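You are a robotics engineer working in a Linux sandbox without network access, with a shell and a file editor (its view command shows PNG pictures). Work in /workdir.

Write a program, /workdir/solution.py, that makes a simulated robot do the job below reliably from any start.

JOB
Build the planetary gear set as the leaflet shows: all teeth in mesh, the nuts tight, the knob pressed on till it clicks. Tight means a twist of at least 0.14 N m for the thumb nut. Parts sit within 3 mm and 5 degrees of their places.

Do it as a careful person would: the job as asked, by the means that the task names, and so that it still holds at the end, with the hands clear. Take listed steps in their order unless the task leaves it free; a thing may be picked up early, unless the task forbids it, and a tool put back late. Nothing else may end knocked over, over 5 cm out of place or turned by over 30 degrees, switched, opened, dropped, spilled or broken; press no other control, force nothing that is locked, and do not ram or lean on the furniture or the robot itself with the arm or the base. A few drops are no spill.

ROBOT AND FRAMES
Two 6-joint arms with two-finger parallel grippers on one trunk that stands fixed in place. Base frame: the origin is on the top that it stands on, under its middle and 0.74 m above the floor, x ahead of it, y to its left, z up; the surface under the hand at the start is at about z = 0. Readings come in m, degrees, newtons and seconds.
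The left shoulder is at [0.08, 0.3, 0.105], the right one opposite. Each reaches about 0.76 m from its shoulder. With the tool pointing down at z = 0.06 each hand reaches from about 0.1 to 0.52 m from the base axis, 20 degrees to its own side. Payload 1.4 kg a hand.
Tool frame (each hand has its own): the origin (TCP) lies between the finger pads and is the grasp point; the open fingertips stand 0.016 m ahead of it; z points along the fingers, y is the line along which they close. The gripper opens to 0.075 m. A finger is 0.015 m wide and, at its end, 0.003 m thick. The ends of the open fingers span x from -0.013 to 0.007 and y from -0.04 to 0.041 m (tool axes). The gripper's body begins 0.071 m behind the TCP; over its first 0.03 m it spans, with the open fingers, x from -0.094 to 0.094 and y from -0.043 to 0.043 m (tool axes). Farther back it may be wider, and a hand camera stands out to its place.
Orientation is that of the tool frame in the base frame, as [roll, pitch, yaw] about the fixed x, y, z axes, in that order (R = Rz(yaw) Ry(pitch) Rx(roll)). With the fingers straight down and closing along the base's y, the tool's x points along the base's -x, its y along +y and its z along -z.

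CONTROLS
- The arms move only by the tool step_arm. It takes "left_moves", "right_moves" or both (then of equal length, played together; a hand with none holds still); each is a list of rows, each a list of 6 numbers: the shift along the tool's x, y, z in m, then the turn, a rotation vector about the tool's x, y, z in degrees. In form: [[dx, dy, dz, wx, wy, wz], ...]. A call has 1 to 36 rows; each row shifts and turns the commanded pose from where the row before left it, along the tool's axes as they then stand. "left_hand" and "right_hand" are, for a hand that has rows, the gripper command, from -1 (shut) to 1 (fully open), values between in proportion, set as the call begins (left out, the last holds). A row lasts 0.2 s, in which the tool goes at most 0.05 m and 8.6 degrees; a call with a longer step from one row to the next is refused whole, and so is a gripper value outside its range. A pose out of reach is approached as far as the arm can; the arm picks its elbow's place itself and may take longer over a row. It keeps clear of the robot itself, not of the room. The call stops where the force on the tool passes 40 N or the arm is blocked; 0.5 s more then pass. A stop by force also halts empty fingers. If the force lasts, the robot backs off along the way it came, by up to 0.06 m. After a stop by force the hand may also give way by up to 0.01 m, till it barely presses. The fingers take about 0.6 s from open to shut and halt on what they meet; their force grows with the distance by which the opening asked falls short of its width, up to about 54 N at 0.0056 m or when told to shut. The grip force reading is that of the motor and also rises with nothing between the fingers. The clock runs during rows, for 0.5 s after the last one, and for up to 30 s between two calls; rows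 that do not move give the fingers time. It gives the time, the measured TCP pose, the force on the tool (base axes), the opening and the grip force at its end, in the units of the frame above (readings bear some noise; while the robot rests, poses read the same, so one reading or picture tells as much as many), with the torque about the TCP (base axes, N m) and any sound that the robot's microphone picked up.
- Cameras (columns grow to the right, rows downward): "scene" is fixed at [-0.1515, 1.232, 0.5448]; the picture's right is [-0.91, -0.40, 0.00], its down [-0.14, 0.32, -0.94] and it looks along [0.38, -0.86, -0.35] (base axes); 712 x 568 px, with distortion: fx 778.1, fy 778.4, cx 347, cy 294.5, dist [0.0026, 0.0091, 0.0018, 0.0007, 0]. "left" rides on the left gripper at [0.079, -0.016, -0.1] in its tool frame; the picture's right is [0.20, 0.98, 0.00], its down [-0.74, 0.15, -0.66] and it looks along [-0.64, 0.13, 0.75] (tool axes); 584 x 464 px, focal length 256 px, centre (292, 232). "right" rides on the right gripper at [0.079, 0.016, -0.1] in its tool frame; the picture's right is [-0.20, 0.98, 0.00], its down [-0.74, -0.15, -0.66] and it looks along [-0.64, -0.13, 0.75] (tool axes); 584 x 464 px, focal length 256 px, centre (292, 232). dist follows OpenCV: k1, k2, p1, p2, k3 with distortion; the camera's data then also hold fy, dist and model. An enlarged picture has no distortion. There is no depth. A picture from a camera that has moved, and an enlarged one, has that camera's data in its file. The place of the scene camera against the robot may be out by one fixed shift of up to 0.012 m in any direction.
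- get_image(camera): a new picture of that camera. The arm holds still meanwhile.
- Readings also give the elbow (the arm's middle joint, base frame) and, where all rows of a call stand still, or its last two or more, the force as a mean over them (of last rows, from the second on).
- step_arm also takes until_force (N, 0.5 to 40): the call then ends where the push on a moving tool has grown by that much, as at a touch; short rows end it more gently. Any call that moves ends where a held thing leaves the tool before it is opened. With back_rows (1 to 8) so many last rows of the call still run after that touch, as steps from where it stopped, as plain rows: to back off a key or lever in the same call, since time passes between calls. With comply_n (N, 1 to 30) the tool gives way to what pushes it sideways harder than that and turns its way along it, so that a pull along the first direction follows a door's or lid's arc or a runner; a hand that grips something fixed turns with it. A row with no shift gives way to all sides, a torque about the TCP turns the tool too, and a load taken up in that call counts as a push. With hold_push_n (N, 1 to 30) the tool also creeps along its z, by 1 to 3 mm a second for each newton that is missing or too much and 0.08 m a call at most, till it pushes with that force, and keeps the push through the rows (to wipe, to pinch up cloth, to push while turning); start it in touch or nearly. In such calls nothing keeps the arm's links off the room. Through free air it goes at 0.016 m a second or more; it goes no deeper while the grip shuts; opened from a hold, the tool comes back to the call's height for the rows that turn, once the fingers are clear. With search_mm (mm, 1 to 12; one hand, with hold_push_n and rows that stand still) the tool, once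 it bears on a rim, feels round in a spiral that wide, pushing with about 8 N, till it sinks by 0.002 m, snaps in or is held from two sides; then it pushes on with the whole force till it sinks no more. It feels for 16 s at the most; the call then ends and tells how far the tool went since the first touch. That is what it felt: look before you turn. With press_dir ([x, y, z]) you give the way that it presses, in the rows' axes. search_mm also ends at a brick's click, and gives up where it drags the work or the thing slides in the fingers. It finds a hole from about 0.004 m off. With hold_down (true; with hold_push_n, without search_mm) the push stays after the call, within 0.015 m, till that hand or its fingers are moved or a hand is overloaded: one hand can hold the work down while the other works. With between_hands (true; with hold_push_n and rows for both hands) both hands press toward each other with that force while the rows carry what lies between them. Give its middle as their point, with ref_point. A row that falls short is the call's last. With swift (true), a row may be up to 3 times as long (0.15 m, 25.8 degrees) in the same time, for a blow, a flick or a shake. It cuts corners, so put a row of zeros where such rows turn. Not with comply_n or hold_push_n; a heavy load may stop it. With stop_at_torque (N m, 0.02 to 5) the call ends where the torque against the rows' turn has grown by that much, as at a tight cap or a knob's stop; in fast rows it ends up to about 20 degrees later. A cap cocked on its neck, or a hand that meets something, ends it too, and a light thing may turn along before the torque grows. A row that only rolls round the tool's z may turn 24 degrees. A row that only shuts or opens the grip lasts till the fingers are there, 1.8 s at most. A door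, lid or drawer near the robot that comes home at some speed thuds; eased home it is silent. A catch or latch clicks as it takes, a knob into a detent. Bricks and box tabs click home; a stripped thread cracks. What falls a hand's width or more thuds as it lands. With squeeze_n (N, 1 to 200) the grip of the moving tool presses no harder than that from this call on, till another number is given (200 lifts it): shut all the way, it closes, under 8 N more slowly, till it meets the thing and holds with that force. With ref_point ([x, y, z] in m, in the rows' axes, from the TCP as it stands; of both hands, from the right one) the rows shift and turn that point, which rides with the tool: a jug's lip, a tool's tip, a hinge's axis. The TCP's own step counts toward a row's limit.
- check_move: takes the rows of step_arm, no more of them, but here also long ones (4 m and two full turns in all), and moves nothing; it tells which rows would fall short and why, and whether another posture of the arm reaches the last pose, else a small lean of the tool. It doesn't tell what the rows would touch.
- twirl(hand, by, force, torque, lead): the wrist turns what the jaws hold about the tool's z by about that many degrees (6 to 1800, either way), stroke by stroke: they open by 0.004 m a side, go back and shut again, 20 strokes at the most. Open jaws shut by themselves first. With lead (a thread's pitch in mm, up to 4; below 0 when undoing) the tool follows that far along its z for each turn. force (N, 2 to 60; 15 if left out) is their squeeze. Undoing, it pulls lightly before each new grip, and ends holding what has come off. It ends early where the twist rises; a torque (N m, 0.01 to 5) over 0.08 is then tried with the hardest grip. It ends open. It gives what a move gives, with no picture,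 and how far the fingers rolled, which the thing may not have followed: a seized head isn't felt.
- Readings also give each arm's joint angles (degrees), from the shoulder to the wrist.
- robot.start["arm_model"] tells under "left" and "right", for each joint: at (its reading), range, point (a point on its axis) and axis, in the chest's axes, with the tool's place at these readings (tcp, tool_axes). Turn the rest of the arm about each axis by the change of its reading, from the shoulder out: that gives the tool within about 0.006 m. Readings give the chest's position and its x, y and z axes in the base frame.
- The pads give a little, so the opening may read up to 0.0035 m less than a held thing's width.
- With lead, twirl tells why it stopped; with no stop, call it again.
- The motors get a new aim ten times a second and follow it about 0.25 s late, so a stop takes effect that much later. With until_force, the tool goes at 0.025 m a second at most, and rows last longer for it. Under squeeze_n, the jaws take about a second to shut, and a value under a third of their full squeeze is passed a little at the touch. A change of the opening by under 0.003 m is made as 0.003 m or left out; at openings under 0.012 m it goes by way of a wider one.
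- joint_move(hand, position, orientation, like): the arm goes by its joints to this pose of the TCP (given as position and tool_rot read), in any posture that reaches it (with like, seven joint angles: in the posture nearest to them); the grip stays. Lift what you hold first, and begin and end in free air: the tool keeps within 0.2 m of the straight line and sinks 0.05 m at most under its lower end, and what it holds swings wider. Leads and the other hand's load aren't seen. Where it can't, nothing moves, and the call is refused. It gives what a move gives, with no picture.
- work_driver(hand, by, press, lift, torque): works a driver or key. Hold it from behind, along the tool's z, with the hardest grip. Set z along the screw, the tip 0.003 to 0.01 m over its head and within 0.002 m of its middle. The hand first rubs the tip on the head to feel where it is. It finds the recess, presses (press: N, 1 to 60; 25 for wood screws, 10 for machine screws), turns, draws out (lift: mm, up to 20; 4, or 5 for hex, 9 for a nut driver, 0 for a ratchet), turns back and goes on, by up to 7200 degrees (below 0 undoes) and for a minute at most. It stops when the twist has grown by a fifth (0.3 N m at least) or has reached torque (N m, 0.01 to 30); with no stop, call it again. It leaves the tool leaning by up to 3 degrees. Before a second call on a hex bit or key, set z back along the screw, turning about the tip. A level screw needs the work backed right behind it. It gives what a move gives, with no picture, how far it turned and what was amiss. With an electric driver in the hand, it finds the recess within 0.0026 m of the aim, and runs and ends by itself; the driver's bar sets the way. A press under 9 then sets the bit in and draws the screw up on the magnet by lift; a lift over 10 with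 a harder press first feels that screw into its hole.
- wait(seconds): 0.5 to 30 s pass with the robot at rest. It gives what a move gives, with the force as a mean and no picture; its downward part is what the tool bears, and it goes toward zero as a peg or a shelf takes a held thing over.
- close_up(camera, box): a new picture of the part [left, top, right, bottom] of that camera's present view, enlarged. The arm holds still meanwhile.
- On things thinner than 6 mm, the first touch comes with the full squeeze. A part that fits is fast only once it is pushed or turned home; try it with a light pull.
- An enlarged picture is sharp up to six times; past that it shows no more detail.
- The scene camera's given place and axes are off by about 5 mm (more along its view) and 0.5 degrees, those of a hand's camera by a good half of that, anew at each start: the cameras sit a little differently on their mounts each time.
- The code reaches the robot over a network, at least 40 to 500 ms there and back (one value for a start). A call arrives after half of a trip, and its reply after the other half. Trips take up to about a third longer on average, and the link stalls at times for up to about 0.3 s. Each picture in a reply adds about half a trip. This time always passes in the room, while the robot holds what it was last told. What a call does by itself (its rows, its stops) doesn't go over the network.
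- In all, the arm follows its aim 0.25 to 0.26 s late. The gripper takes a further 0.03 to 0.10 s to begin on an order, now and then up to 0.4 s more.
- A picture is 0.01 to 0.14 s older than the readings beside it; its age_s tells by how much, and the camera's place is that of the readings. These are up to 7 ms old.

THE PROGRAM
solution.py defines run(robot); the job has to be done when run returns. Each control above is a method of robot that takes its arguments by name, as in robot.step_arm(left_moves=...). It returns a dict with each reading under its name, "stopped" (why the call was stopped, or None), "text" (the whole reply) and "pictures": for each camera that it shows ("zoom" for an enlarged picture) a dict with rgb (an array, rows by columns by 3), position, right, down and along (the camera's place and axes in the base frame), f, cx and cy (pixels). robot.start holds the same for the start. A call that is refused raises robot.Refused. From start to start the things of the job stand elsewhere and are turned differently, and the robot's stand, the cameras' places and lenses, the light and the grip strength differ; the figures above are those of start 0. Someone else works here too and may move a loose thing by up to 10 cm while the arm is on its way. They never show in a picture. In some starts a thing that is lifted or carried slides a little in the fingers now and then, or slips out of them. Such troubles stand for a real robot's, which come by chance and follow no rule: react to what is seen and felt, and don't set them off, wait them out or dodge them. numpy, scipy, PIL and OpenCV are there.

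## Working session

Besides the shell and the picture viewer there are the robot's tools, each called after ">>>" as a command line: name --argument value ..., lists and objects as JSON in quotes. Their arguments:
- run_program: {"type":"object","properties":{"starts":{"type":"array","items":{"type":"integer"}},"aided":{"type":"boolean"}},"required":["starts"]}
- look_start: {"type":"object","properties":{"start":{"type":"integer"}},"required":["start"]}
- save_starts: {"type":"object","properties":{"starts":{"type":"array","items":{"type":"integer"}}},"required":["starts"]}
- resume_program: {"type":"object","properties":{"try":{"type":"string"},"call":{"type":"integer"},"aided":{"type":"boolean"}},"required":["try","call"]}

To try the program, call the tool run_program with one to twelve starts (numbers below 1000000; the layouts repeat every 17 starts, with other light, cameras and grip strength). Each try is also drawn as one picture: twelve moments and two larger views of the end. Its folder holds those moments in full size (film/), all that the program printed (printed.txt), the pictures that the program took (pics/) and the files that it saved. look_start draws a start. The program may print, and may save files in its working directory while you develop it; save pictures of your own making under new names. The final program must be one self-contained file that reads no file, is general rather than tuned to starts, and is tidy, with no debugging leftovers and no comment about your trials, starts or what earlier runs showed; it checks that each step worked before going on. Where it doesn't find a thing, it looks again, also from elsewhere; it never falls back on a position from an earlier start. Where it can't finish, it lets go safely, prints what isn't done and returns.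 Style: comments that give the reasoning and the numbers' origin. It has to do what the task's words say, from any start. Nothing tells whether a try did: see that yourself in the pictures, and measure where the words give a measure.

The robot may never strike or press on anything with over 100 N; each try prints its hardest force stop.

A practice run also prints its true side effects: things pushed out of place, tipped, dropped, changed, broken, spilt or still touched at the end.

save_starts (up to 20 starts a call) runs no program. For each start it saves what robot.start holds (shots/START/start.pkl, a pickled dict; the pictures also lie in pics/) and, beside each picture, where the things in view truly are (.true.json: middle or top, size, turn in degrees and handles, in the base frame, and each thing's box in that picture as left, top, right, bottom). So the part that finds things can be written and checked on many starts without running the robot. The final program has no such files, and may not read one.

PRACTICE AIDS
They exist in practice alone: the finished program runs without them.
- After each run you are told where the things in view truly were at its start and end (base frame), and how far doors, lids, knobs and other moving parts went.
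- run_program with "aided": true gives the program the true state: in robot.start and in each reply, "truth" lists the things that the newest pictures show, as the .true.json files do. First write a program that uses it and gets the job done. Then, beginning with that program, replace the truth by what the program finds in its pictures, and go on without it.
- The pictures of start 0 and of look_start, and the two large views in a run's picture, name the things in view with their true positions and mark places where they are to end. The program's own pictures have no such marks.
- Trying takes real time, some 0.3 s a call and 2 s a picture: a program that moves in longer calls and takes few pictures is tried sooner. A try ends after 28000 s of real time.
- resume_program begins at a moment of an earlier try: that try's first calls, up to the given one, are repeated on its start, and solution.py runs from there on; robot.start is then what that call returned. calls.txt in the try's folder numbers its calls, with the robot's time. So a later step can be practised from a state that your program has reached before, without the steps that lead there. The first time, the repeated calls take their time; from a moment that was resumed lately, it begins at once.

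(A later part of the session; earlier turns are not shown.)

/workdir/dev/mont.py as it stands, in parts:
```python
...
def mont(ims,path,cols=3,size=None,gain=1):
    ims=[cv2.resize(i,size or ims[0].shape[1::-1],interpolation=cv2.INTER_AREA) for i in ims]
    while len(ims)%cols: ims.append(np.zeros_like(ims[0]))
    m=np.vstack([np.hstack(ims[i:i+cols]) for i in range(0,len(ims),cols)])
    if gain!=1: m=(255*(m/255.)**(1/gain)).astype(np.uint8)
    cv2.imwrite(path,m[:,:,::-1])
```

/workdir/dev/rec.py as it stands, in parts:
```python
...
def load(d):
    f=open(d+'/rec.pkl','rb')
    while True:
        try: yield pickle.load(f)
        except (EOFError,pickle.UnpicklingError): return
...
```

```bash
cd /workdir/dev; cat src/30_shapes.py src/40_vision.py
```

```text
# ---------------------------------------------------------------- shapes
# Every thing is a few convex solids (for its outline, for what it hides and for collisions)
# and a set of edges (for fitting it to pictures).

FACES = 18  # planes per solid: 16 sides, top and bottom


def lifted(outline, z):
    return np.c_[outline, np.full(len(outline), z)]


def circle(radius, count=16, centre=(0, 0)):
    return centre + polar(radius, np.arange(count) * TAU / count)


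def rectangle(x0, x1, y0, y1):
    return np.array([[x0, y0], [x1, y0], [x1, y1], [x0, y1]])


def spun(outline, angle):
    return np.asarray(outline) @ turn(2, angle)[:2, :2].T


def traced(corners, spacing, closed=True):
    """Points along a polyline, each with its direction: rows of six numbers."""
    corners = np.vstack([corners, corners[:1]]) if closed else np.asarray(corners)
    legs = np.diff(corners, axis=0)
    lengths = norm(legs, axis=1)
    ends = np.cumsum(lengths)
    count = max(3, round(ends[-1] / spacing))
    along = (np.arange(count) + 0.5) * ends[-1] / count
    leg = np.searchsorted(ends, along)
    direction = legs[leg] / lengths[leg, None]
    return np.c_[corners[leg + 1] - direction * (ends[leg] - along)[:, None], direction]


class Solid:
    """The convex body between two matching outlines in space."""

    def __init__(self, bottom, top):
        self.corners = np.vstack([bottom, top])
        planes = np.unique(ConvexHull(self.corners).equations.round(6), axis=0)
        self.planes = np.resize(planes, (FACES, 4))
        spacing = max(0.006, np.ptp(self.corners, axis=0).max() / 12)
        levels = np.linspace(0, 1, 2 + int(norm(top - bottom, axis=1).max() / spacing))
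        rims = [bottom + share * (top - bottom) for share in levels]
        self.points = np.vstack([traced(rim, spacing)[:, :3] for rim in rims] + (rims if len(top) == 4 else []))


def prism(outline, z0, z1):
    return Solid(lifted(outline, z0), lifted(outline, z1))


class Body:
    """Solids put in their places: built from pairs of a list of solids and a pose."""

    def __init__(self, *groups):
        placed = [(solid, pose) for solids, pose in groups for solid in solids]
        self.corners = [act(pose, solid.corners) for solid, pose in placed]
        self.points = np.vstack([act(pose, solid.points) for solid, pose in placed])
        self.planes = np.array([solid.planes @ inv(pose) for solid, pose in placed], np.float32)
        self.low = np.array([corners.min(0) for corners in self.corners])
        self.high = np.array([corners.max(0) for corners in self.corners])

    def hides(self, points, eye):
        """Which points lie behind or inside the body. It is shrunk a little, so as not to hide its own edges."""
        normals, levels = self.planes[..., :3], self.planes[..., 3] + 0.0003
        start = normals @ points.T.astype(np.float32) + levels[..., None]
        slope = (normals @ eye.astype(np.float32) + levels)[..., None] - start
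        crossing = -start / np.where(slope == 0, 1e-9, slope)
        enter = np.where(slope < 0, crossing, 0).max(1)
        leave = np.where(slope >= 0, crossing, 1).min(1)
        return (enter < leave).any(0)

    def distance(self, points, limit):
        """Least distance of the points from the body (never overrated), up to limit."""
        least = limit
        near = (self.low < points.max(0) + limit).all(1) & (self.high > points.min(0) - limit).all(1)
        for k in np.flatnonzero(near):
            close = points[((points > self.low[k] - limit) & (points < self.high[k] + limit)).all(1)]
            if len(close):
                least = min(least, (close @ self.planes[k, :, :3].T + self.planes[k, :, 3]).max(1).min())
        return least


class Shape:
    """A kind of thing, standing on z = 0. It looks the same after a turn by period (0: after any turn)."""

    def __init__(self, name, colour, period=0.0):
        self.name, self.colour, self.period = name, colour, period
        self.solids, self.cylinders, self.lines = [], [], np.zeros((0, 6))

    def line(self, outline, z, closed=True):
        spacing = np.clip(np.ptp(outline, axis=0).max() / 14, 0.0012, 0.005)
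        self.lines = np.vstack([self.lines, traced(lifted(outline, z), spacing, closed)])
        return self

    def rim(self, radius, z, centre=(0, 0)):
        return self.line(circle(radius, 120, centre), z)

    def block(self, outline, z0, z1):
        self.solids.append(prism(outline, z0, z1))
        return self

    def cylinder(self, radius, z0, z1, centre=(0, 0)):
        self.cylinders.append((np.array(centre), radius, z0, z1))
        return self.block(circle(radius, 16, centre), z0, z1)

    def barrel(self, radius, z0, z1):
        return self.cylinder(radius, z0, z1).rim(radius, z0).rim(radius, z1)

    def lobed(self, radius, depth, z0, z1):
        """A grip with a wavy outline, one wave to a period."""
        angle = np.linspace(0, TAU, 240, endpoint=False)
        outline = polar(radius + depth * np.cos(angle * TAU / self.period), angle)
        for z in (z0, z1):
            self.lines = np.vstack([self.lines, traced(lifted(outline, z), radius / 16)])
        return self.block(circle(radius, 16), z0, z1)

    def edges(self, eye):
        """The fixed edges, and the flanks of the cylinders as seen from eye."""
        edges = [self.lines]
        for centre, radius, z0, z1 in self.cylinders:
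            sight = eye[:2] - centre
            if norm(sight) > 1.5 * radius:
                for way in (-1, 1):
                    flank = centre + polar(radius, bearing_of(sight) + way * np.arccos(radius / norm(sight)))
                    edges.append(traced([[*flank, z0], [*flank, z1]], max(0.0012, (z1 - z0) / 14), False))
        return np.vstack(edges)

    @property
    def height(self):
        return max(solid.corners[:, 2].max() for solid in self.solids)

    @property
    def radius(self):
        return max(norm(solid.corners[:, :2], axis=1).max() for solid in self.solids)


# The measures of the kit, in metres, were taken from close pictures of its parts.
POST_ANGLES = rad([90, 210, 330])
POSTS = polar(0.036, POST_ANGLES)
POST_TOP, PIN_TOP, DISC_TOP = 0.076, 0.0465, 0.014


def stand_shape():
    shape = Shape("stand", "cream", TAU)
    corner = 0.0675 + polar(0.0105, np.linspace(0, TAU / 4, 4))
    plate = np.vstack([spun(corner, k * TAU / 4) for k in range(4)])
    shape.block(plate, 0, 0.0097).line(plate, 0.002).line(plate, 0.0097)
    shape.block(circle(0.0719), 0.0097, DISC_TOP).rim(0.0719, 0.0097).rim(0.0719, DISC_TOP)
    shape.cylinder(0.00383, 0.024, PIN_TOP).rim(0.00296, PIN_TOP)
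    for angle, post in zip(POST_ANGLES, POSTS):
        pad = spun(rectangle(-0.070, -0.0576, -0.0108, 0.0108), angle)
        shape.block(pad, DISC_TOP, 0.022).line(pad, 0.022)
        shape.cylinder(0.00383, 0.018, POST_TOP - 0.001, post).rim(0.00296, POST_TOP, post)
    return shape


def ring_shape():
    shape = Shape("ring gear", "teal").rim(0.0678, 0).rim(0.0678, 0.017).rim(0.061, 0.017)
    for k in range(12):
        ends = (k + np.array([0, 1, 1, 0])) * TAU / 12
        shape.block(polar(np.array([0.0678, 0.0678, 0.058, 0.058]), ends), 0, 0.017)
    return shape


def carrier_shape():
    shape = Shape("carrier", "grey", TAU / 3).block(circle(0.02), 0, 0.008).rim(0.011, 0.008)
    arm = np.vstack([[0.017, -0.0105], (0.036, 0) + polar(0.0105, np.linspace(-TAU / 4, TAU / 4, 9)), [0.017, 0.0105]])
    hub = polar(0.02, rad(np.linspace(35, 85, 6)))
    outline = np.vstack([spun(np.vstack([arm, hub]), angle) for angle in POST_ANGLES])
    for angle, post in zip(POST_ANGLES, POSTS):
        shape.block(spun(arm, angle), 0, 0.008).rim(0.0045, 0.008, post)
    return shape.line(outline, 0).line(outline, 0.008)


STAND, RING, CARRIER = stand_shape(), ring_shape(), carrier_shape()
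SHORT = Shape("short spacer", "black").barrel(0.008, 0, 0.008).rim(0.0047, 0.008)
BEARING = Shape("bearing", "black").barrel(0.011, 0, 0.007).rim(0.0095, 0.007).rim(0.0062, 0.007).rim(0.0042, 0.007)
PLANET = Shape("planet gear", "yellow").block(circle(0.021), 0, 0.012).barrel(0.014, 0.013, 0.022).rim(0.008, 0.022)
SUN = (Shape("sun gear", "red").block(circle(0.015), 0, 0.012)
       .cylinder(0.009, 0.013, 0.030).rim(0.009, 0.030).barrel(0.0055, 0.030, 0.038))
LONG = Shape("long spacer", "white").barrel(0.0073, 0, 0.026).rim(0.0046, 0.026)
NUT = (Shape("thumb nut", "black", TAU / 18).block(circle(0.008), 0, 0.003).lobed(0.0126, 0.0004, 0.003, 0.014)
       .rim(0.0052, 0.014).rim(0.0042, 0.014))
KNOB = Shape("knob", "red", TAU / 12).barrel(0.0095, 0, 0.029).lobed(0.0203, 0.0012, 0.029, 0.042)
PARTS = (SHORT, BEARING, PLANET, SUN, RING, LONG, CARRIER, NUT, KNOB)


def finger(way):
    """A finger whose pad lies at y = 0: straight on the camera's side, flaring on the other."""
    return Solid(lifted(rectangle(-0.005, 0.007, 0, way * 0.003), TIP),
                 lifted(rectangle(-0.062, 0.008, 0, way * 0.021), -0.047))


FINGERS = {way: [finger(way)] for way in (-1, 1)}
PALM = [prism(rectangle(-0.1, 0.01, -0.043, 0.043), -0.075, -0.054), prism(rectangle(-0.094, 0.02, -0.043, 0.043), -0.125, -0.07)]
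CAMERA = [prism(rectangle(0.02, 0.094, -0.03, 0.03), -0.125, -0.092)]
# One box round each of upper arm, forearm, wrist motor and roll motor, in the frames that links() gives.
LINKS = [[prism(rectangle(-0.04, 0.04, -0.045, 0.045), 0, 0.3)],
         [prism(rectangle(0, 0.27, -0.04, 0.04), 0.01, 0.1)],
         [prism(rectangle(0.035, 0.112, -0.036, 0.036), -0.04, 0.103)],
         [prism(rectangle(0.03, 0.09, -0.036, 0.036), -0.036, 0.036)]]
# The arms' feet and the leaning pole between them.
TRUNK = [prism(circle(0.048, 16, (-0.005, 0.005)), 0, 0.04),
         Solid(lifted(circle(0.04, 16, (-0.005, 0.005)), 0.04), lifted(circle(0.03, 16, (-0.25, 0.005)), 0.6))]
for foot in (-0.3, 0.3):
    TRUNK += [prism(rectangle(0.022, 0.098, foot - 0.102, foot + 0.102), 0, 0.008), prism(circle(0.05, 16, (0.06, foot)), 0, 0.14)]
# The leaflet's easel: its foot line runs along y through the origin, and its board leans back toward +x.
LEAFLET_WIDTH = 0.405
LEAFLET = [Solid(lifted(rectangle(0, 0.2, -0.215, 0.215), 0), lifted(rectangle(0.14, 0.2, -0.215, 0.215), 0.28))]


def hand_groups(tool, width):
    return [(FINGERS[way], tool @ shift(0, way * width / 2, 0)) for way in (-1, 1)] + [(PALM, tool)]


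# ---------------------------------------------------------------- pictures and edge fitting

# Brightness, red against green, and yellow against blue: an edge may show in any of them.
CHANNELS = np.array([[0.3, 0.5, 0.2], [0.7, -0.7, 0], [0.35, 0.35, -0.7]], np.float32).T


class Picture:
    """A hand camera's picture. Its place follows from the joint readings, so it improves with the calibration."""

    def __init__(self, arm, shot):
        self.arm, self.rgb, self.width = arm, shot["rgb"], arm.width
        self.f, self.centre = shot["f"], np.array([shot["cx"], shot["cy"]]) - 0.5
        self.size = np.array(self.rgb.shape[1::-1])
        q = inverse(arm.side, camera_frame(shot) @ inv(arm.given_mount))
        self.q = arm.q if q is None else q

    @property
    def tool(self):
        return self.arm.pose_at(self.q)

    @property
    def camera(self):
        return self.tool @ self.arm.mount

    def pixels(self, seen):
        """Pixels of points in the camera's frame."""
        return self.f * seen[..., :2] / np.maximum(seen[..., 2:], 1e-3) + self.centre

    def project(self, points):
        return self.pixels(act(inv(self.camera), points))

    def ground(self, pixels, z=0.0):
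        """Where the rays of these pixels meet the level z."""
        camera, pixels = self.camera, np.asarray(pixels, float)
        rays = np.concatenate([(pixels - self.centre) / self.f, np.ones_like(pixels[..., :1])], -1) @ camera[:3, :3].T
        return camera[:3, 3] + rays * (z - camera[2, 3]) / np.minimum(rays[..., 2:], -1e-3)

    def contains(self, pixels, border=2):
        return ((pixels > border) & (pixels < self.size - 1 - border)).all(-1)

    def silhouette(self, body):
        mask, view = np.zeros(self.rgb.shape[:2], np.uint8), inv(self.camera)
        for corners in body.corners:
            pixels = np.clip(self.pixels(act(view, corners)), -4000, 4000)
            cv2.fillConvexPoly(mask, cv2.convexHull(np.round(pixels * 16).astype(np.int32)), 1, shift=4)
        return mask


def photograph(arm, points=None):
    """The hand camera's view, enlarged round these points (by 6 at most, past which it gains no detail)."""
    if points is None:
        return Picture(arm, arm.robot.get_image(camera=arm.name)["pictures"][arm.name])
    whole = Picture(arm, arm.robot.start["pictures"][arm.name])
    pixels = np.clip(whole.pixels(act(inv(arm.camera), points)), 0, whole.size)
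    half = whole.size / 2 * np.clip((np.ptp(pixels, axis=0) / whole.size).max(), 1 / 6, 0.99)
    middle = np.clip((pixels.min(0) + pixels.max(0)) / 2, half, whole.size - half)
    box = np.r_[middle - half, middle + half].astype(int).tolist()
    return Picture(arm, arm.robot.close_up(camera=arm.name, box=box)["pictures"]["zoom"])


def surroundings(shape, pose, margin):
    """Points that a picture has to hold in order to show the shape with this margin."""
    outline = circle(shape.radius + margin)
    return act(pose, np.vstack([lifted(outline, 0), lifted(outline, shape.height)]))


def sample(image, pixels):
    return cv2.remap(image, pixels.astype(np.float32), None, cv2.INTER_LINEAR, borderMode=cv2.BORDER_REPLICATE)


def edge_candidates(image, pixels, normals, reach):
    """Offsets and strengths of the three strongest edges along each normal."""
    offsets = np.arange(-reach - 2, reach + 3.0)
    track = pixels[:, None] + offsets[:, None] * normals[:, None]
    sideways = (normals[:, ::-1] * [1, -1])[:, None]
    profile = sum(sample(image, track + k * sideways) for k in (-1.2, 0, 1.2)) / 3
    slope = norm(profile[:, 2:] - profile[:, :-2], axis=2) / 2
    before, here, after = slope[:, :-2], slope[:, 1:-1], slope[:, 2:]
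    strength = np.where((here >= before) & (here > after), here, 0)
    place = offsets[2:-2] + 0.5 * (before - after) / np.minimum(before - 2 * here + after, -1e-6)
    best = np.argsort(-strength, 1)[:, :3]
    strength = np.take_along_axis(strength, best, 1)
    return np.where(strength > 0, np.take_along_axis(place, best, 1), 99), strength


def best_shift(image, pixels, normals, reach):
    """The shift in the picture that lays the model's edges on the most edges of like direction."""
    stride = max(1, reach // 14)
    smooth = cv2.GaussianBlur(image, (0, 0), 0.6 * stride)
    gx, gy = cv2.Sobel(smooth, -1, 1, 0), cv2.Sobel(smooth, -1, 0, 1)
    weight = 1 / ((gx * gx + gy * gy).sum(2) + (40 / stride) ** 2)
    direction = np.dstack([(gx * gx - gy * gy).sum(2) * weight, 2 * (gx * gy).sum(2) * weight])
    steps = np.arange(-reach, reach + 1, stride)
    shifts = np.stack(np.meshgrid(steps, steps), -1).reshape(-1, 2)
    found = cv2.remap(direction, (pixels[:, None] + shifts).astype(np.float32), None, cv2.INTER_NEAREST)
    wanted = np.c_[normals[:, 0] ** 2 - normals[:, 1] ** 2, 2 * normals[:, 0] * normals[:, 1]]
    return shifts[(found * wanted[:, None]).sum(2).mean(0).argmax()]


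class Fit:
    """Moves a shape from a guessed pose until its edges lie on those of a picture.

    doubt gives the guess's standard deviations along and about its own axes; search and reach (metres)
    bound the first sideways search and the edge search; cover holds whatever may hide the shape.
    quality is the share of the visible edge points that found an edge, count their number.
    """

    def __init__(self, picture, shape, guess, doubt, cover=(), search=0.0, reach=0.002):
        self.picture, self.shape = picture, shape
        self.cover = [] if cover is None else list(cover) + hand_groups(picture.tool, picture.width)
        self.seen = first = inv(picture.camera) @ guess
        self.quality = self.count = 0
        image = cv2.GaussianBlur(picture.rgb.astype(np.float32), (0, 0), 0.8) @ CHANNELS
        scale = picture.f / max(first[2, 3], 0.05)
        if search:
            points, pixels, normals = self.visible_edges()
            if len(points) < 12:
                return
            self.seen = shift(*best_shift(image, pixels, normals, int(search * scale)) / scale, 0) @ first
        prior = np.diag(1 / np.square(doubt))
        for span in np.geomspace(np.clip(reach * scale, 4, 24), 3, 3).round().astype(int):
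            points, pixels, normals = self.visible_edges()
            if len(points) < 12:
                return
            offsets, strength = edge_candidates(image, pixels, normals, span)
            trust = strength ** 2.5 / (strength ** 2 + 25) / 4
            for spread in np.geomspace(span / 2, max(span / 6, 0.8), 5):
                seen = act(self.seen, points)
                misses = offsets - ((picture.pixels(seen) - pixels) * normals).sum(1)[:, None]
                weights = trust * np.exp(-0.5 * (misses / spread) ** 2)
                weights /= weights.sum(1, keepdims=True) + 0.1
                push = picture.f / seen[:, 2:] * np.c_[normals, -(normals * seen[:, :2]).sum(1) / seen[:, 2]]
                push = push @ self.seen[:3, :3]
                slopes = np.c_[push, np.cross(points, push)] / (2 * spread)
                self.information = (slopes.T * weights.sum(1)) @ slopes
                pull = slopes.T @ (weights * misses).sum(1) / (2 * spread) - prior @ to_vector(inv(first) @ self.seen)
                self.seen = self.seen @ to_pose(np.linalg.solve(self.information + prior, pull))
        self.points, self.support = points, weights.sum(1)
        self.quality, self.count = np.mean(self.support > 0.5), len(points)

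    @property
    def pose(self):
        return self.picture.camera @ self.seen

    def visible_edges(self):
        """The edge points in view: in the shape's frame, as pixels, and their normals in the picture."""
        picture, pose = self.picture, self.pose
        edges = self.shape.edges(inv(self.seen)[:3, 3])
        edges = edges[picture.contains(picture.pixels(act(self.seen, edges[:, :3])))]
        body = Body((self.shape.solids, pose), *self.cover)
        edges = edges[~body.hides(act(pose, edges[:, :3]), picture.camera[:3, 3])]
        pixels = picture.pixels(act(self.seen, edges[:, :3]))
        along = picture.pixels(act(self.seen, edges[:, :3] + 1e-4 * edges[:, 3:])) - pixels
        return edges[:, :3], pixels, along[:, ::-1] * [1, -1] / (norm(along, axis=1)[:, None] + 1e-12)
```

```bash
cd /workdir/dev; cat src/45_blobs.py src/50_bench.py src/55_calib.py
```

```text
# ---------------------------------------------------------------- finding things on the wood
# Colours are logarithms of ratios (red/green, green/blue) and of brightness, taken relative to the
# wood around: that cancels each camera's cast and exposure, and most shadows.


def log_colours(rgb):
    red, green, blue = np.log(cv2.GaussianBlur(rgb.astype(np.float32), (0, 0), 0.8) + 8).transpose(2, 0, 1)
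    return np.dstack([red - green, green - blue, green])


def wood_tint(pictures):
    """The commonest warm colour in these pictures."""
    colours = np.vstack([log_colours(picture.rgb[::6, ::6]).reshape(-1, 3) for picture in pictures])
    warm = colours[(colours[:, 0] + colours[:, 1] > 0.33) & (colours[:, 2] > 4.2)]
    return np.median(warm, 0)


def hull_of(mask):
    corners = cv2.findNonZero(mask.astype(np.uint8))
    return mask if corners is None else cv2.fillConvexPoly(np.zeros(mask.shape, np.uint8), cv2.convexHull(corners), 1) > 0


class Blobs:
    """Splits a picture into bare wood and patches of other colours."""

    def __init__(self, picture, tint):
        self.picture = picture
        colours = log_colours(picture.rgb) - tint.astype(np.float32)
        small = cv2.resize(colours, None, fx=1 / 8, fy=1 / 8, interpolation=cv2.INTER_AREA)
        woody = ((np.abs(small - (0, 0, 0.1)) < (0.09, 0.14, 0.7)).all(2)).astype(np.float32)[..., None]
        spread = np.clip(picture.f / 250, 2, 8)
        around = cv2.GaussianBlur(small * woody, (0, 0), spread) / (cv2.GaussianBlur(woody, (0, 0), spread)[..., None] + 0.02)
        self.colours = colours - cv2.resize(around, tuple(picture.size))
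        red, yellow, light = self.colours.transpose(2, 0, 1)
        self.hues = {"red": red > 0.35, "yellow": (yellow > 0.35) & (red < 0.35), "teal": red < -0.45}
        other = (red + yellow < -0.15) | (light < -0.62) | (red > 0.35) | (yellow > 0.35)
        hand = picture.silhouette(Body(*hand_groups(picture.tool, picture.width)))
        self.clear = cv2.dilate(hand, np.ones((3, 3)), iterations=int(picture.f / 30)) == 0
        self.other = cv2.morphologyEx(other.astype(np.uint8), cv2.MORPH_CLOSE, np.ones((3, 3))) & self.clear
        self.wood = self.clear & (self.other == 0)
        self.border = cv2.erode(self.clear.astype(np.uint8), np.ones((3, 3)), borderValue=0) == 0
        self.pale = red + yellow < -0.08

    def patches(self):
        """Filled masks of the patches that are no smaller than a spacer and no larger than the stand."""
        for contour in cv2.findContours(self.other, cv2.RETR_EXTERNAL, cv2.CHAIN_APPROX_SIMPLE)[0]:
            if len(contour) > 4:
                footprint = self.picture.ground(contour[:, 0])[:, :2].astype(np.float32)
                if 0.7e-4 < cv2.contourArea(footprint) < 0.045 and norm(footprint - self.picture.arm.base, axis=1).max() < 1:
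                    yield cv2.drawContours(np.zeros_like(self.other), [contour], 0, 1, -1) > 0

    def candidates(self, patch):
        """The kinds that a patch of this colour may be."""
        coloured = (self.other[patch] > 0).sum()
        for hue, mask in self.hues.items():
            if mask[patch].sum() > 0.45 * coloured:
                return [shape for shape in PARTS if shape.colour == hue]
        light = np.median(self.colours[patch][:, 2])
        return [STAND, CARRIER, BEARING] + [SHORT, NUT] * bool(light < -0.45) + [LONG] * bool(light > -0.5)

    def match(self, patch, shape):
        """Lays the shape's outline on the patch; gives their overlap (0 to 1) and the shape's pose."""
        picture, best = self.picture, (0, None)
        if shape is LONG:  # its shaded flank mirrors the wood, and is only a little paler
            patch = patch | self.pale & (cv2.dilate(patch.astype(np.uint8), np.ones((3, 3)), iterations=int(np.sqrt(patch.sum()) / 2)) > 0)
        if shape is CARRIER:
            patch = patch & (self.other > 0)
        if shape is RING:
            patch = hull_of(patch) & self.clear
        rows, columns = np.nonzero(patch)
        middle = picture.ground([columns.mean(), rows.mean()], shape.height / 2)
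        for yaw in {STAND: rad(np.arange(0, 90, 10)), CARRIER: rad(np.arange(0, 120, 12))}.get(shape, [0]):
            place = middle[:2]
            for _ in range(4 if shape in (STAND, RING) else 2):
                outline = picture.silhouette(Body((shape.solids, standing(*place, 0, yaw)))) > 0
                outline = (hull_of(outline) if shape is RING else outline) & self.clear
                moments = cv2.moments(outline.astype(np.uint8), True)
                if not 0.35 < moments["m00"] / len(rows) < 3:
                    return best
                centre = np.array([moments["m10"], moments["m01"]]) / moments["m00"]
                place = place + (middle - picture.ground(centre, shape.height / 2))[:2]
            common = np.count_nonzero(outline & patch)
            best = max(best, (common / (moments["m00"] + len(rows) - common), standing(*place, 0, yaw)), key=lambda match: match[0])
        return best

    def share_in_view(self, shape, pose):
        pixels = self.picture.project(act(pose, np.vstack([solid.points for solid in shape.solids])))
        inside = pixels[self.picture.contains(pixels, 4)].astype(int)
        return self.clear[inside[:, 1], inside[:, 0]].sum() / len(pixels)

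    def things(self):
        """Shape, pose and overlap of what the patches most likely are. Only large things may be partly out of view."""
        for patch in self.patches():
            cut = (patch & self.border).any()
            shapes = [shape for shape in self.candidates(patch) if not cut or shape in (STAND, RING)]
            matches = [(*self.match(patch, shape), shape) for shape in shapes]
            overlap, pose, shape = max(matches, key=lambda match: match[0], default=(0, None, None))
            if overlap > (0.7 if cut else 0.5) and self.share_in_view(shape, pose) > 0.45:
                yield shape, pose, overlap


# ---------------------------------------------------------------- what stands where, and free paths


class Thing:
    def __init__(self, shape, pose):
        self.shape, self.pose = shape, pose
        self.votes = {}  # evidence for each kind that it may be
        self.weight = 0.0

    @property
    def place(self):
        return self.pose[:2, 3]

    def add(self, shape, pose, weight):
        self.votes[shape] = self.votes.get(shape, 0) + weight
        self.shape = max(self.votes, key=self.votes.get)
        self.weight += weight
        self.pose = self.pose @ shift(*act(inv(self.pose), pose[:3, 3]) * weight / self.weight)


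def gather(sightings):
    """Merges sightings (shape, pose, weight) that lie close together into things, the best attested first."""
    things = []
    for shape, pose, weight in sorted(sightings, key=lambda sighting: -sighting[2]):
        def gap(thing):
            return norm(thing.place - pose[:2, 3]) / (0.012 + 0.7 * min(shape.radius, thing.shape.radius))
        thing = min(things, key=gap, default=None)
        if thing is None or gap(thing) > 1:
            thing = Thing(shape, pose)
            things.append(thing)
        thing.add(shape, pose, weight)
    return sorted(things, key=lambda thing: -thing.weight)


class TableMap:
    """The table from above in cells of 5 mm: how often each was seen, as bare wood, and as printed paper."""

    CELL, CORNER, SIZE = 0.005, np.array([-0.2, -1.0]), (260, 400)

    def __init__(self):
        cells = np.moveaxis(np.indices(self.SIZE), 0, -1)
        self.points = np.dstack([self.CORNER + cells * self.CELL, np.zeros(self.SIZE)])
        self.layers = np.zeros(self.SIZE + (3,), np.float32)

    def add(self, blobs):
        picture, light = blobs.picture, blobs.colours[..., 2]
        strokes = cv2.medianBlur(light, 5) - cv2.blur(light, (9, 9)) < -0.12
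        paper = (blobs.other > 0) & (light > -0.7) & (blobs.colours[..., :2].sum(2) > -0.6)
        printed = paper & (cv2.blur((strokes & ~blobs.wood).astype(np.float32), (41, 41)) > 0.03)
        layers = np.dstack([blobs.clear, blobs.wood, printed]).astype(np.float32)
        layers = cv2.remap(layers, picture.project(self.points).astype(np.float32), None, cv2.INTER_NEAREST)
        # Errors of the camera's tilt grow with the square of the range, so near views count for more.
        self.layers += layers / (norm(self.points - picture.camera[:3, 3], axis=2)[..., None] / 0.5) ** 4

    def shares(self, places):
        """Shares of wood and of print at these places; none where the table was never seen."""
        cells = ((places - self.CORNER) / self.CELL)[..., ::-1].astype(np.float32)
        layers = cv2.remap(self.layers, cells.reshape(-1, cells.shape[-2], 2), None, cv2.INTER_LINEAR)
        return (layers[..., 1:] / (layers[..., :1] + 1e-3)).reshape(places.shape)

    def leaflet(self, stand):
        """The leaflet's foot line: print behind it, wood before it and beside it. It faces the stand."""
        across = np.linspace(-0.48, 0.48, 13) * LEAFLET_WIDTH
        face = np.array([(x, y) for x in (0.004, 0.015, 0.04, 0.09) for y in across])
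        front = np.array([(x, y) for x in (-0.006, -0.015, -0.03) for y in across])
        sides = np.array([(x, way * y * LEAFLET_WIDTH) for x in (0.005, 0.02) for y in (0.52, 0.55, 0.6) for way in (-1, 1)])

        def score(places, yaw):
            wood, printed = np.moveaxis(self.shares(places[:, None] + spun(np.vstack([face, front, sides]), yaw)), 2, 0)
            behind, before, beside = np.split(wood, np.cumsum([len(face), len(front)]), axis=1)
            return printed[:, :len(face)].mean(1) - behind.mean(1) + before.mean(1) + beside.mean(1)

        def grid(span, step):
            return np.array(list(itertools.product(np.arange(-span, span + step / 2, step), repeat=2)))

        best = -np.inf, None, None
        for yaw in rad(np.arange(-90, 91, 4)):
            places = stand + spun(grid(0.3, 0.012) + (0.4, 0), yaw)
            scores = score(places, yaw)
            best = max(best, (scores.max(), places[scores.argmax()], yaw), key=lambda found: found[0])
        for yaw in best[2] + rad(np.arange(-4, 4.1, 1)):
            places = best[1] + grid(0.018, 0.003)
            scores = score(places, yaw)
            best = max(best, (scores.max(), places[scores.argmax()], yaw), key=lambda found: found[0])
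        self.score = best[0]
        return standing(*best[1], 0, best[2]) if best[0] > 1.6 else None


class Room:
    """Measures how clear one arm, with its fingers at this width and this load, is of the given obstacles."""

    def __init__(self, arm, obstacles, width, load=None):
        self.arm, self.obstacles = arm, Body(*obstacles)
        groups = hand_groups(np.eye(4), width) + [(CAMERA, np.eye(4))]
        self.bulk = Body(*groups[2:]).points
        self.hand = Body(*groups, *([(load.shape.solids, load.pose)] if load else []))

    def gap(self, q, limit=0.03):
        """Least distance from any obstacle, and of the hand's body from the table, up to limit."""
        frames = links(self.arm.side, q + self.arm.offset)
        tool = frames[-1] @ self.arm.skew
        points = [act(tool, self.hand.points)] + [act(pose, link[0].points) for pose, link in zip(frames[1:], LINKS[1:])]
        gap = min(limit, act(tool, self.bulk)[:, 2].min())
        gap = self.obstacles.distance(np.vstack(points), gap) if gap > 0 else gap
        return self.hand.distance(act(inv(tool), self.obstacles.points), gap) if gap > 0 else gap

    def height(self, q):
        return act(self.arm.pose_at(q), self.hand.points)[:, 2].min()

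    def route(self, goal):
        """Joint-space legs to the goal that keep clear of everything and stay above the loose parts."""
        start = self.arm.q
        gap = min(0.025, self.gap(start), self.gap(goal)) - 0.003
        height = min(0.08, self.height(start), self.height(goal)) - 0.004

        def detours(q):
            raised = [q - rad([0, lift, 0, 0, 0, 0]) for lift in (8, 16)]
            return [[]] + [[via] for via in raised + [tucked(q)]] + [[raised[0], tucked(q)]]

        def clear(a, b):
            count = 2 + int(np.abs((b - a) * (0.5, 0.5, 0.4, 0.25, 0.2, 0.15)).sum() / 0.015)
            shares = sorted(np.arange(1, count + 1) / count, key=lambda share: abs(share - 0.5))
            return all(self.height(q) > height and self.gap(q, gap + 0.001) > gap for q in a + np.outer(shares, b - a))

        paths = [out + back[::-1] + [goal] for out in detours(start) for back in detours(goal)]
        known = {}
        for path in sorted(paths, key=lambda path: np.abs(np.diff([start] + path, axis=0)).sum()):
            for a, b in zip([start] + path, path):
                key = a.tobytes(), b.tobytes()
                known[key] = known[key] if key in known else clear(a, b)
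                if not known[key]:
                    break
            else:
                return path
        return None


def tucked(q):
    """The arm drawn in over its own foot, the hand 0.25 m up: above the parts and short of the leaflet."""
    return np.r_[q[0], rad([-30, 102, 80, 90]), q[5]]


# ---------------------------------------------------------------- calibration
# The hands lie some degrees from where they are read. Constant errors of the joint readings and a small
# skew of the hand explain that to about 0.8 mm and 0.25 degrees; views of the stand reveal them.

LOOSE = (0.02, 0.02, 0.04, 0.06, 0.06, 0.15)  # doubt about a pose seen with an uncalibrated arm


def calibrate(arms, fits):
    """Sets the arms' errors so that all these fits of the stand agree, and gives the stand's pose."""
    first = standing(*fits[0].pose[:2, 3], 0, yaw_of(fits[0].pose))
    floor = np.diag(np.square([0.0008] * 3 + [0.004] * 3))
    weights = [np.linalg.cholesky(np.linalg.inv(4 * np.linalg.inv(fit.information + np.eye(6)) + floor)).T for fit in fits]
    doubt = np.tile([0.035] * 6 + [0.002] * 3 + [0.007] * 3, len(arms))

    def misses(x):
        for arm, errors in zip(arms, x[3:].reshape(-1, 12)):
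            arm.offset, arm.skew = errors[:6], to_pose(errors[6:])
        view = inv(first @ standing(x[0], x[1], 0, x[2]))
        return np.concatenate([weight @ to_vector(view @ fit.pose) for weight, fit in zip(weights, fits)] + [x[3:] / doubt])

    start = np.concatenate([np.zeros(3)] + [np.r_[arm.offset, to_vector(arm.skew)] for arm in arms])
    x = least_squares(misses, start, x_scale=0.01, loss="soft_l1", f_scale=2, max_nfev=15).x
    calibrate.misses = misses(x)
    return first @ standing(x[0], x[1], 0, x[2])


def fit_stand_anyhow(picture, pose, cover=()):
    """The square plate leaves four ways for the posts to stand: all are fitted, the best first."""
    fits = [Fit(picture, STAND, pose @ turn(2, k * TAU / 4), LOOSE, cover, reach=0.02) for k in range(4)]
    fits = [Fit(picture, STAND, fit.pose, LOOSE, cover, reach=0.005) for fit in fits]
    return sorted(fits, key=lambda fit: -fit.quality)
```

```bash
cd /workdir/dev; cat rec.py sv.py evalsv.py mont.py; cat ../solution.py
```

```text
import pickle, cv2, numpy as np, glob
def pack(r):
    r=dict(r);r['pictures']={k:{**p,'rgb':cv2.imencode('.png',p['rgb'],[cv2.IMWRITE_PNG_COMPRESSION,1])[1]} for k,p in (r.get('pictures') or {}).items()};return r
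def unpack(r):
    r=dict(r);r['pictures']={k:{**p,'rgb':cv2.imdecode(p['rgb'],1)} for k,p in r['pictures'].items()};return r
class Recorder:
    def __init__(s,robot):
        s.robot=robot;s.start=robot.start;s.Refused=robot.Refused;s.f=open('rec.pkl','wb');s.n=0;s.log('start',{},robot.start);s.last=robot.start
    def log(s,name,k,r):
        pickle.dump((name,k,pack(r) if isinstance(r,dict) else r),s.f);s.f.flush()
    def mark(s,**k): s.log('mark',k,None)
    def __getattr__(s,name):
        def call(**k):
            try: r=getattr(s.robot,name)(**k)
            except s.Refused as e: s.log(name,k,'refused '+str(e));raise
            s.n+=1;s.log(name,k,r);s.last=r;return r
        return call
def load(d):
    f=open(d+'/rec.pkl','rb')
    while True:
        try: yield pickle.load(f)
        except (EOFError,pickle.UnpicklingError): return
def runs(n): return sorted(glob.glob(f'/workdir/runs/{n:03d}_*'),key=lambda d:int(d.split('start')[-1]))
from rec import *
from main import *
from mont import mont
class Fake:
    def __init__(s,start): s.start=start
def survey_data(s):
    d=[x for x in runs(12)+runs(13) if x.endswith('start%d'%s)][0];out=[];tiles=[]
    for n,k,r in load(d):
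        if n=='start': start=unpack(r)
        if n=='mark': m=k;tiles=[]
        if n=='close_up':
            tiles.append(unpack(r)['pictures']['zoom'])
            if len(tiles)==2: out.append((m['arm'],m['q'],tiles))
    return start,out
def pictures(s):
    st,D=survey_data(s);arms={n:Arm(Fake(st),n) for n in('left','right')};P=[]
    for a,q,t in D:
        for x in t: P.append(Picture(arms[a],x))
    return arms,P
def stitched(s):
    st,D=survey_data(s);arms={n:Arm(Fake(st),n) for n in('left','right')}
    return arms,[Picture(arms[a],{**t[0],'rgb':np.hstack([x['rgb'] for x in t])}) for a,q,t in D]
def draw(fit,scale=1,im=None):
    p=fit.picture;im=cv2.resize(p.rgb,None,fx=scale,fy=scale,interpolation=cv2.INTER_CUBIC) if im is None else im
    if fit.count:
      for u,w in zip(p.pixels(act(fit.seen,fit.points)),fit.support):
        cv2.circle(im,tuple(np.round(((u+.5)*scale-.5)*16).astype(int).tolist()),16,(0,255,0) if w>0.5 else (255,0,255),-1,cv2.LINE_AA,4)
    return im
np.set_printoptions(precision=3,suppress=True,linewidth=170)
from sv import *
import time,sys
ims=[];TR=pickle.load(open('truth.pkl','rb'));cal=pickle.load(open('cal.pkl','rb'));crops=[]
NM={'short spacer':SHORT,'sealed bearing':BEARING,'planet gear':PLANET,'sun gear':SUN,'ring gear':RING,'long spacer':LONG,'carrier plate':CARRIER,'thumb nut':NUT,'hand knob':KNOB,'gear stand':STAND}
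for s in [int(a) for a in sys.argv[1:]] or range(17):
    arms,P=stitched(s);tint={n:wood_tint([p for p in P if p.arm.name==n]) for n in arms}
    for n,a in arms.items(): a.offset,a.skew=cal[s][n]
    M=TableMap();S=[]
    for p in P:
        B=Blobs(p,tint[p.arm.name]);M.add(B)
        S+=[(sh,pose,o**4*min(1,(0.45/norm(pose[:3,3]-p.camera[:3,3]))**4)) for sh,pose,o in B.things() if norm(pose[:2,3]-p.arm.base)<(0.85 if p.arm.offset.any() else .4)]
    T=gather(S);tr=[t for t in TR[s] if t['name']=='gear stand'][0];L=M.leaflet(np.array(tr['centre'][:2]))
    o=[]
    for sh in PARTS:
        n=3 if sh in(SHORT,BEARING,PLANET,LONG,NUT) else 1;C=[t for t in T if t.shape is sh]
        tt=[np.array(t['centre'][:2]) for t in TR[s] if NM[t['name']] is sh]
        miss=[x for x in tt if min([norm(x-c.place) for c in C[:n]]+[9])>0.045]
        if miss or len(C)<n or len(C)>n and C[n].weight>0.25*C[n-1].weight or C[n-1].weight<0.15: o.append('%s %s miss%d'%(sh.name[:5],[round(float(c.weight),2) for c in C],len(miss)))
        for x in miss if sh is LONG else []:
            for p in sorted(P,key=lambda p:norm(p.camera[:2,3]-x)):
                u=p.project(np.r_[x,.01])
                if p.contains(u,50) and u[1]<360 and len(crops)<48:
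                    B=Blobs(p,tint[p.arm.name]);u=u.astype(int);sl=np.s_[u[1]-48:u[1]+48,u[0]-48:u[0]+48];im=cv2.resize(p.rgb[sl],None,fx=2,fy=2)
                    cv2.drawContours(im,cv2.findContours(cv2.resize(B.other[sl],None,fx=2,fy=2),cv2.RETR_LIST,1)[0],-1,(0,255,0),1);cv2.putText(im,str(s),(5,20),0,.6,(0,0,255),2);crops.append(im)
    print(s,None if L is None else (L[:2,3].round(2).tolist(),round(np.degrees(yaw_of(L)))),round(float(M.score),2),'; '.join(o))
if crops: mont(crops,'a.png',10)
import cv2,numpy as np
def mont(ims,path,cols=3,size=None,gain=1):
    ims=[cv2.resize(i,size or ims[0].shape[1::-1],interpolation=cv2.INTER_AREA) for i in ims]
    while len(ims)%cols: ims.append(np.zeros_like(ims[0]))
    m=np.vstack([np.hstack(ims[i:i+cols]) for i in range(0,len(ims),cols)])
    if gain!=1: m=(255*(m/255.)**(1/gain)).astype(np.uint8)
    cv2.imwrite(path,m[:,:,::-1])
import sys; sys.path.insert(0,'/workdir/dev')
from main import *
from rec import Recorder
def run(robot):
    robot=Recorder(robot)
    arms=[Arm(robot,n) for n in('left','right')]
    def high(q1,q6): return rad([q1,-30,102,80,90,q6])
    for a in arms:
        q=high(np.degrees(a.q[0]),0)
        s=a.follow([q,high(-90,-100)])
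        if s:print('stopped',s)
    for a in arms:
        for q6,azs in((-100,range(-90,52,20)),(80,range(70,-72,-20))):
            for q1 in azs:
                s=a.follow([high(q1,q6)],rest=1)
                if s:print('stopped',a.name,q1,s)
                robot.mark(what='survey',arm=a.name,q=(q1,q6))
                for x in(0,292): robot.close_up(camera=a.name,box=[x,0,x+292,232])
        a.follow([high(-90,0)])
    robot.get_image(camera='scene')
```

View /workdir/start0/pics/000_scene.png

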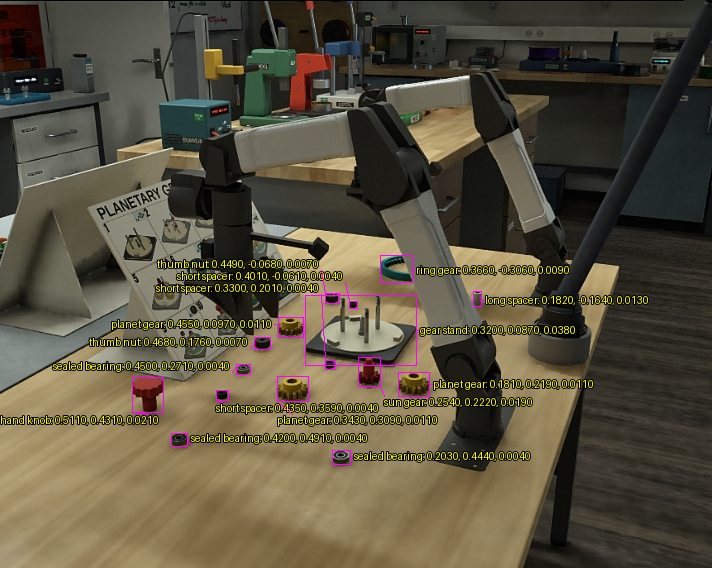

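```bash
cd /workdir; ls; ls runs | head -80; cd dev; cat kinerr_g.py; python3 -c "
import pickle,numpy as np
T=pickle.load(open('truth.pkl','rb'))
for t in T[0]: print(t)
"
```

```text
dev
pics
runs
shots
solution.py
start0
002_start1
003_start16
004_start16
006_start16
007_start7
008_start14
008_start15
008_start16
009_start7
010_start15
010_start16
011_start0
011_start2
012_start0
012_start1
012_start2
012_start3
012_start4
012_start5
012_start6
012_start7
012_start8
013_start10
013_start11
013_start12
013_start13
013_start14
013_start15
013_start16
013_start9
from base import *
def grav(side,q):
    p,R,P,A=fk(side,q,True)
    ms=[(1.4,(P[1]+P[2])/2,2),(1.0,(P[2]+P[3])/2,3),(0.45,(P[3]+P[4])/2,4),(0.4,P[4],5),(0.7,p+R@[-0.04,0,-0.09],6)]
    return np.array([sum(m*9.81*np.cross(c-P[j],[0,0,-1])@A[j] for m,c,k in ms if k>j) for j in range(6)])
{'name': 'gear stand', 'centre': [0.32, 0.087, 0.038], 'size': [0.156, 0.156, 0.076], 'yaw': -87.0, 'tilt': 0, 'foot_top_z': [0.0, 0.076]}
{'name': 'short spacer', 'centre': [0.435, 0.359, 0.004], 'size': [0.016, 0.015, 0.008], 'yaw': -168.0, 'tilt': 0, 'foot_top_z': [0.0, 0.008]}
{'name': 'sealed bearing', 'centre': [0.42, 0.491, 0.004], 'size': [0.022, 0.022, 0.007], 'yaw': 102.0, 'tilt': 0, 'foot_top_z': [0.0, 0.007]}
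{'name': 'planet gear', 'centre': [0.343, 0.309, 0.011], 'size': [0.047, 0.046, 0.022], 'yaw': -128.0, 'tilt': 0, 'foot_top_z': [0.0, 0.022]}
{'name': 'sun gear', 'centre': [0.254, 0.222, 0.019], 'size': [0.035, 0.034, 0.038], 'yaw': 26.0, 'tilt': 0, 'foot_top_z': [0.0, 0.038]}
{'name': 'short spacer', 'centre': [0.33, 0.201, 0.004], 'size': [0.016, 0.015, 0.008], 'yaw': 150.0, 'tilt': 0, 'foot_top_z': [0.0, 0.008]}
{'name': 'sealed bearing', 'centre': [0.203, 0.444, 0.004], 'size': [0.022, 0.022, 0.007], 'yaw': -86.0, 'tilt': 0, 'foot_top_z': [0.0, 0.007]}
{'name': 'ring gear', 'centre': [0.366, -0.306, 0.009], 'size': [0.135, 0.136, 0.017], 'yaw': 55.0, 'tilt': 0, 'foot_top_z': [0.0, 0.017]}
{'name': 'planet gear', 'centre': [0.181, 0.219, 0.011], 'size': [0.047, 0.046, 0.022], 'yaw': -20.0, 'tilt': 0, 'foot_top_z': [0.0, 0.022]}
{'name': 'short spacer', 'centre': [0.401, -0.061, 0.004], 'size': [0.016, 0.015, 0.008], 'yaw': -57.0, 'tilt': 0, 'foot_top_z': [0.0, 0.008]}
{'name': 'sealed bearing', 'centre': [0.45, 0.271, 0.004], 'size': [0.022, 0.022, 0.007], 'yaw': 144.0, 'tilt': 0, 'foot_top_z': [0.0, 0.007]}
{'name': 'planet gear', 'centre': [0.455, 0.097, 0.011], 'size': [0.047, 0.046, 0.022], 'yaw': 20.0, 'tilt': 0, 'foot_top_z': [0.0, 0.022]}
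{'name': 'long spacer', 'centre': [0.182, -0.164, 0.013], 'size': [0.015, 0.014, 0.026], 'yaw': 70.0, 'tilt': 0, 'foot_top_z': [0.0, 0.026]}
{'name': 'thumb nut', 'centre': [0.449, -0.068, 0.007], 'size': [0.026, 0.026, 0.014], 'yaw': -129.0, 'tilt': 0, 'foot_top_z': [0.0, 0.014]}
{'name': 'thumb nut', 'centre': [0.468, 0.176, 0.007], 'size': [0.026, 0.026, 0.014], 'yaw': 72.0, 'tilt': 0, 'foot_top_z': [0.0, 0.014]}
{'name': 'hand knob', 'centre': [0.511, 0.431, 0.021], 'size': [0.043, 0.043, 0.042], 'yaw': -164.0, 'tilt': 0, 'foot_top_z': [0.0, 0.042]}
{'name': 'carrier plate', 'centre': [0.168, 0.018, 0.004], 'size': [0.084, 0.076, 0.008], 'yaw': 15.0, 'tilt': 0, 'foot_top_z': [0.0, 0.008]}
{'name': 'long spacer', 'centre': [0.247, -0.126, 0.013], 'size': [0.015, 0.014, 0.026], 'yaw': 120.0, 'tilt': 0, 'foot_top_z': [0.0, 0.026]}
{'name': 'long spacer', 'centre': [0.274, -0.174, 0.013], 'size': [0.015, 0.014, 0.026], 'yaw': 106.0, 'tilt': 0, 'foot_top_z': [0.0, 0.026]}
```

```bash
cd /workdir; ls runs/011_start0 runs/009_start7; ls runs/011_start0/pics | tail -20; ls runs/009_start7/pics | head -40; sed -n 1,60p runs/011_start0/calls.txt | cut -c1-150 | tail -5; tail -12 runs/011_start0/calls.txt | cut -c1-150
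```

```text
runs/009_start7:
calls.txt
film
film.png
log.pkl
pics
printed.txt
solution.py

runs/011_start0:
calls.txt
film
film.png
pics
printed.txt
rec.pkl
solution.py
183_zoom.json
183_zoom.png
184_zoom.json
184_zoom.png
187_right.json
187_right.png
188_zoom.json
188_zoom.png
189_zoom.json
189_zoom.png
190_zoom.json
190_zoom.png
192_right.json
192_right.png
193_zoom.json
193_zoom.png
194_zoom.json
194_zoom.png
195_zoom.json
195_zoom.png
000_left.json
000_left.png
000_right.json
000_right.png
000_scene.json
000_scene.png
004_zoom.json
004_zoom.png
006_zoom.json
006_zoom.png
008_zoom.json
008_zoom.png
009_zoom.json
009_zoom.png
013_zoom.json
013_zoom.png
014_zoom.json
014_zoom.png
016_zoom.json
016_zoom.png
017_zoom.json
017_zoom.png
022_zoom.json
022_zoom.png
023_zoom.json
023_zoom.png
025_zoom.json
025_zoom.png
026_zoom.json
026_zoom.png
028_zoom.json
028_zoom.png
030_zoom.json
030_zoom.png
032_zoom.json
032_zoom.png
033_zoom.json
033_zoom.png
56 46.2 s close_up
57 46.6 s close_up
58 46.9 s close_up
59 48.6 s step_arm
60 48.8 s get_image
185 136.9 s joint_move
186 138.2 s wait
187 139.4 s joint_move
188 140.6 s wait
189 141.8 s joint_move
190 143.1 s wait
191 144.6 s joint_move
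192 145.8 s wait
193 147.0 s joint_move
194 148.2 s wait
195 149.2 s joint_move
196 150.4 s wait
```

```bash
cd /workdir/dev; cat ../runs/011_start0/solution.py | tail -40; python3 -c "
import cv2
from mont import mont
d='../runs/011_start0/pics/'
mont([cv2.imread(d+n+'.png')[:,:,::-1] for n in ['182_right','183_zoom','184_zoom','187_right','188_zoom','189_zoom','192_right','193_zoom','194_zoom'] if cv2.imread(d+n+'.png') is not None],'a.png',3,gain=1.6)
"
```

```text
import sys; sys.path.insert(0,'/workdir/dev')
from main import *
from rec import Recorder
def run(robot):
    robot=Recorder(robot)
    arms=[Arm(robot,n) for n in('left','right')]
    def high(q1,q6): return rad([q1,-25,90,80,90,q6])
    for a in arms:
        q=high(np.degrees(a.q[0]),0)
        s=a.follow([q,high(-110,-100)])
        if s:print('stopped',s)
    for a in arms:
        robot.mark(what='fingers',arm=a.name)
        for w in (0.075,0.03,0.0):
            a.step(np.zeros((4,6)),w)
            robot.close_up(camera=a.name,box=[175,120,409,306])
        for q6,azs in((-100,range(-110,52,23)),(80,range(60,-92,-21))):
            for q1 in azs:
                s=a.follow([high(q1,q6)],rest=1)
                if s:print('stopped',a.name,q1,s)
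                robot.mark(what='survey',arm=a.name,q=(q1,q6))
                robot.get_image(camera=a.name)
                for x in(0,175,350): robot.close_up(camera=a.name,box=[x,0,x+234,186])
        a.follow([high(-90,0)])
    for a in arms:
        for i,(r,z,yaw,tilt) in enumerate([(.25,.15,0,0),(.2,.12,60,0),(.25,.12,-60,0),(.25,.2,0,30),(.3,.25,90,0),(.2,.15,0,20)]):
            T=hand_pose((0.06,a.side*(0.3+r),z),a.side*np.pi/2+rad(yaw),rad(tilt))
            if a.joints(T) is None: continue
            try: robot.joint_move(hand=a.name,position=T[:3,3].tolist(),orientation=Rotation.from_matrix(T[:3,:3]).as_euler('xyz',degrees=True).tolist())
            except robot.Refused as e: print(e);continue
            a.note(robot.wait(seconds=0.5))
            print(a.name,np.degrees(a.joints(T)-a.q).round(2),(T[:3,3]-a.pose[:3,3]).round(4))[ WARN:0@0.008] global loadsave.cpp:275 findDecoder imread_('../runs/011_start0/pics/182_right.png'): can't open/read file: check file path/integrity
```

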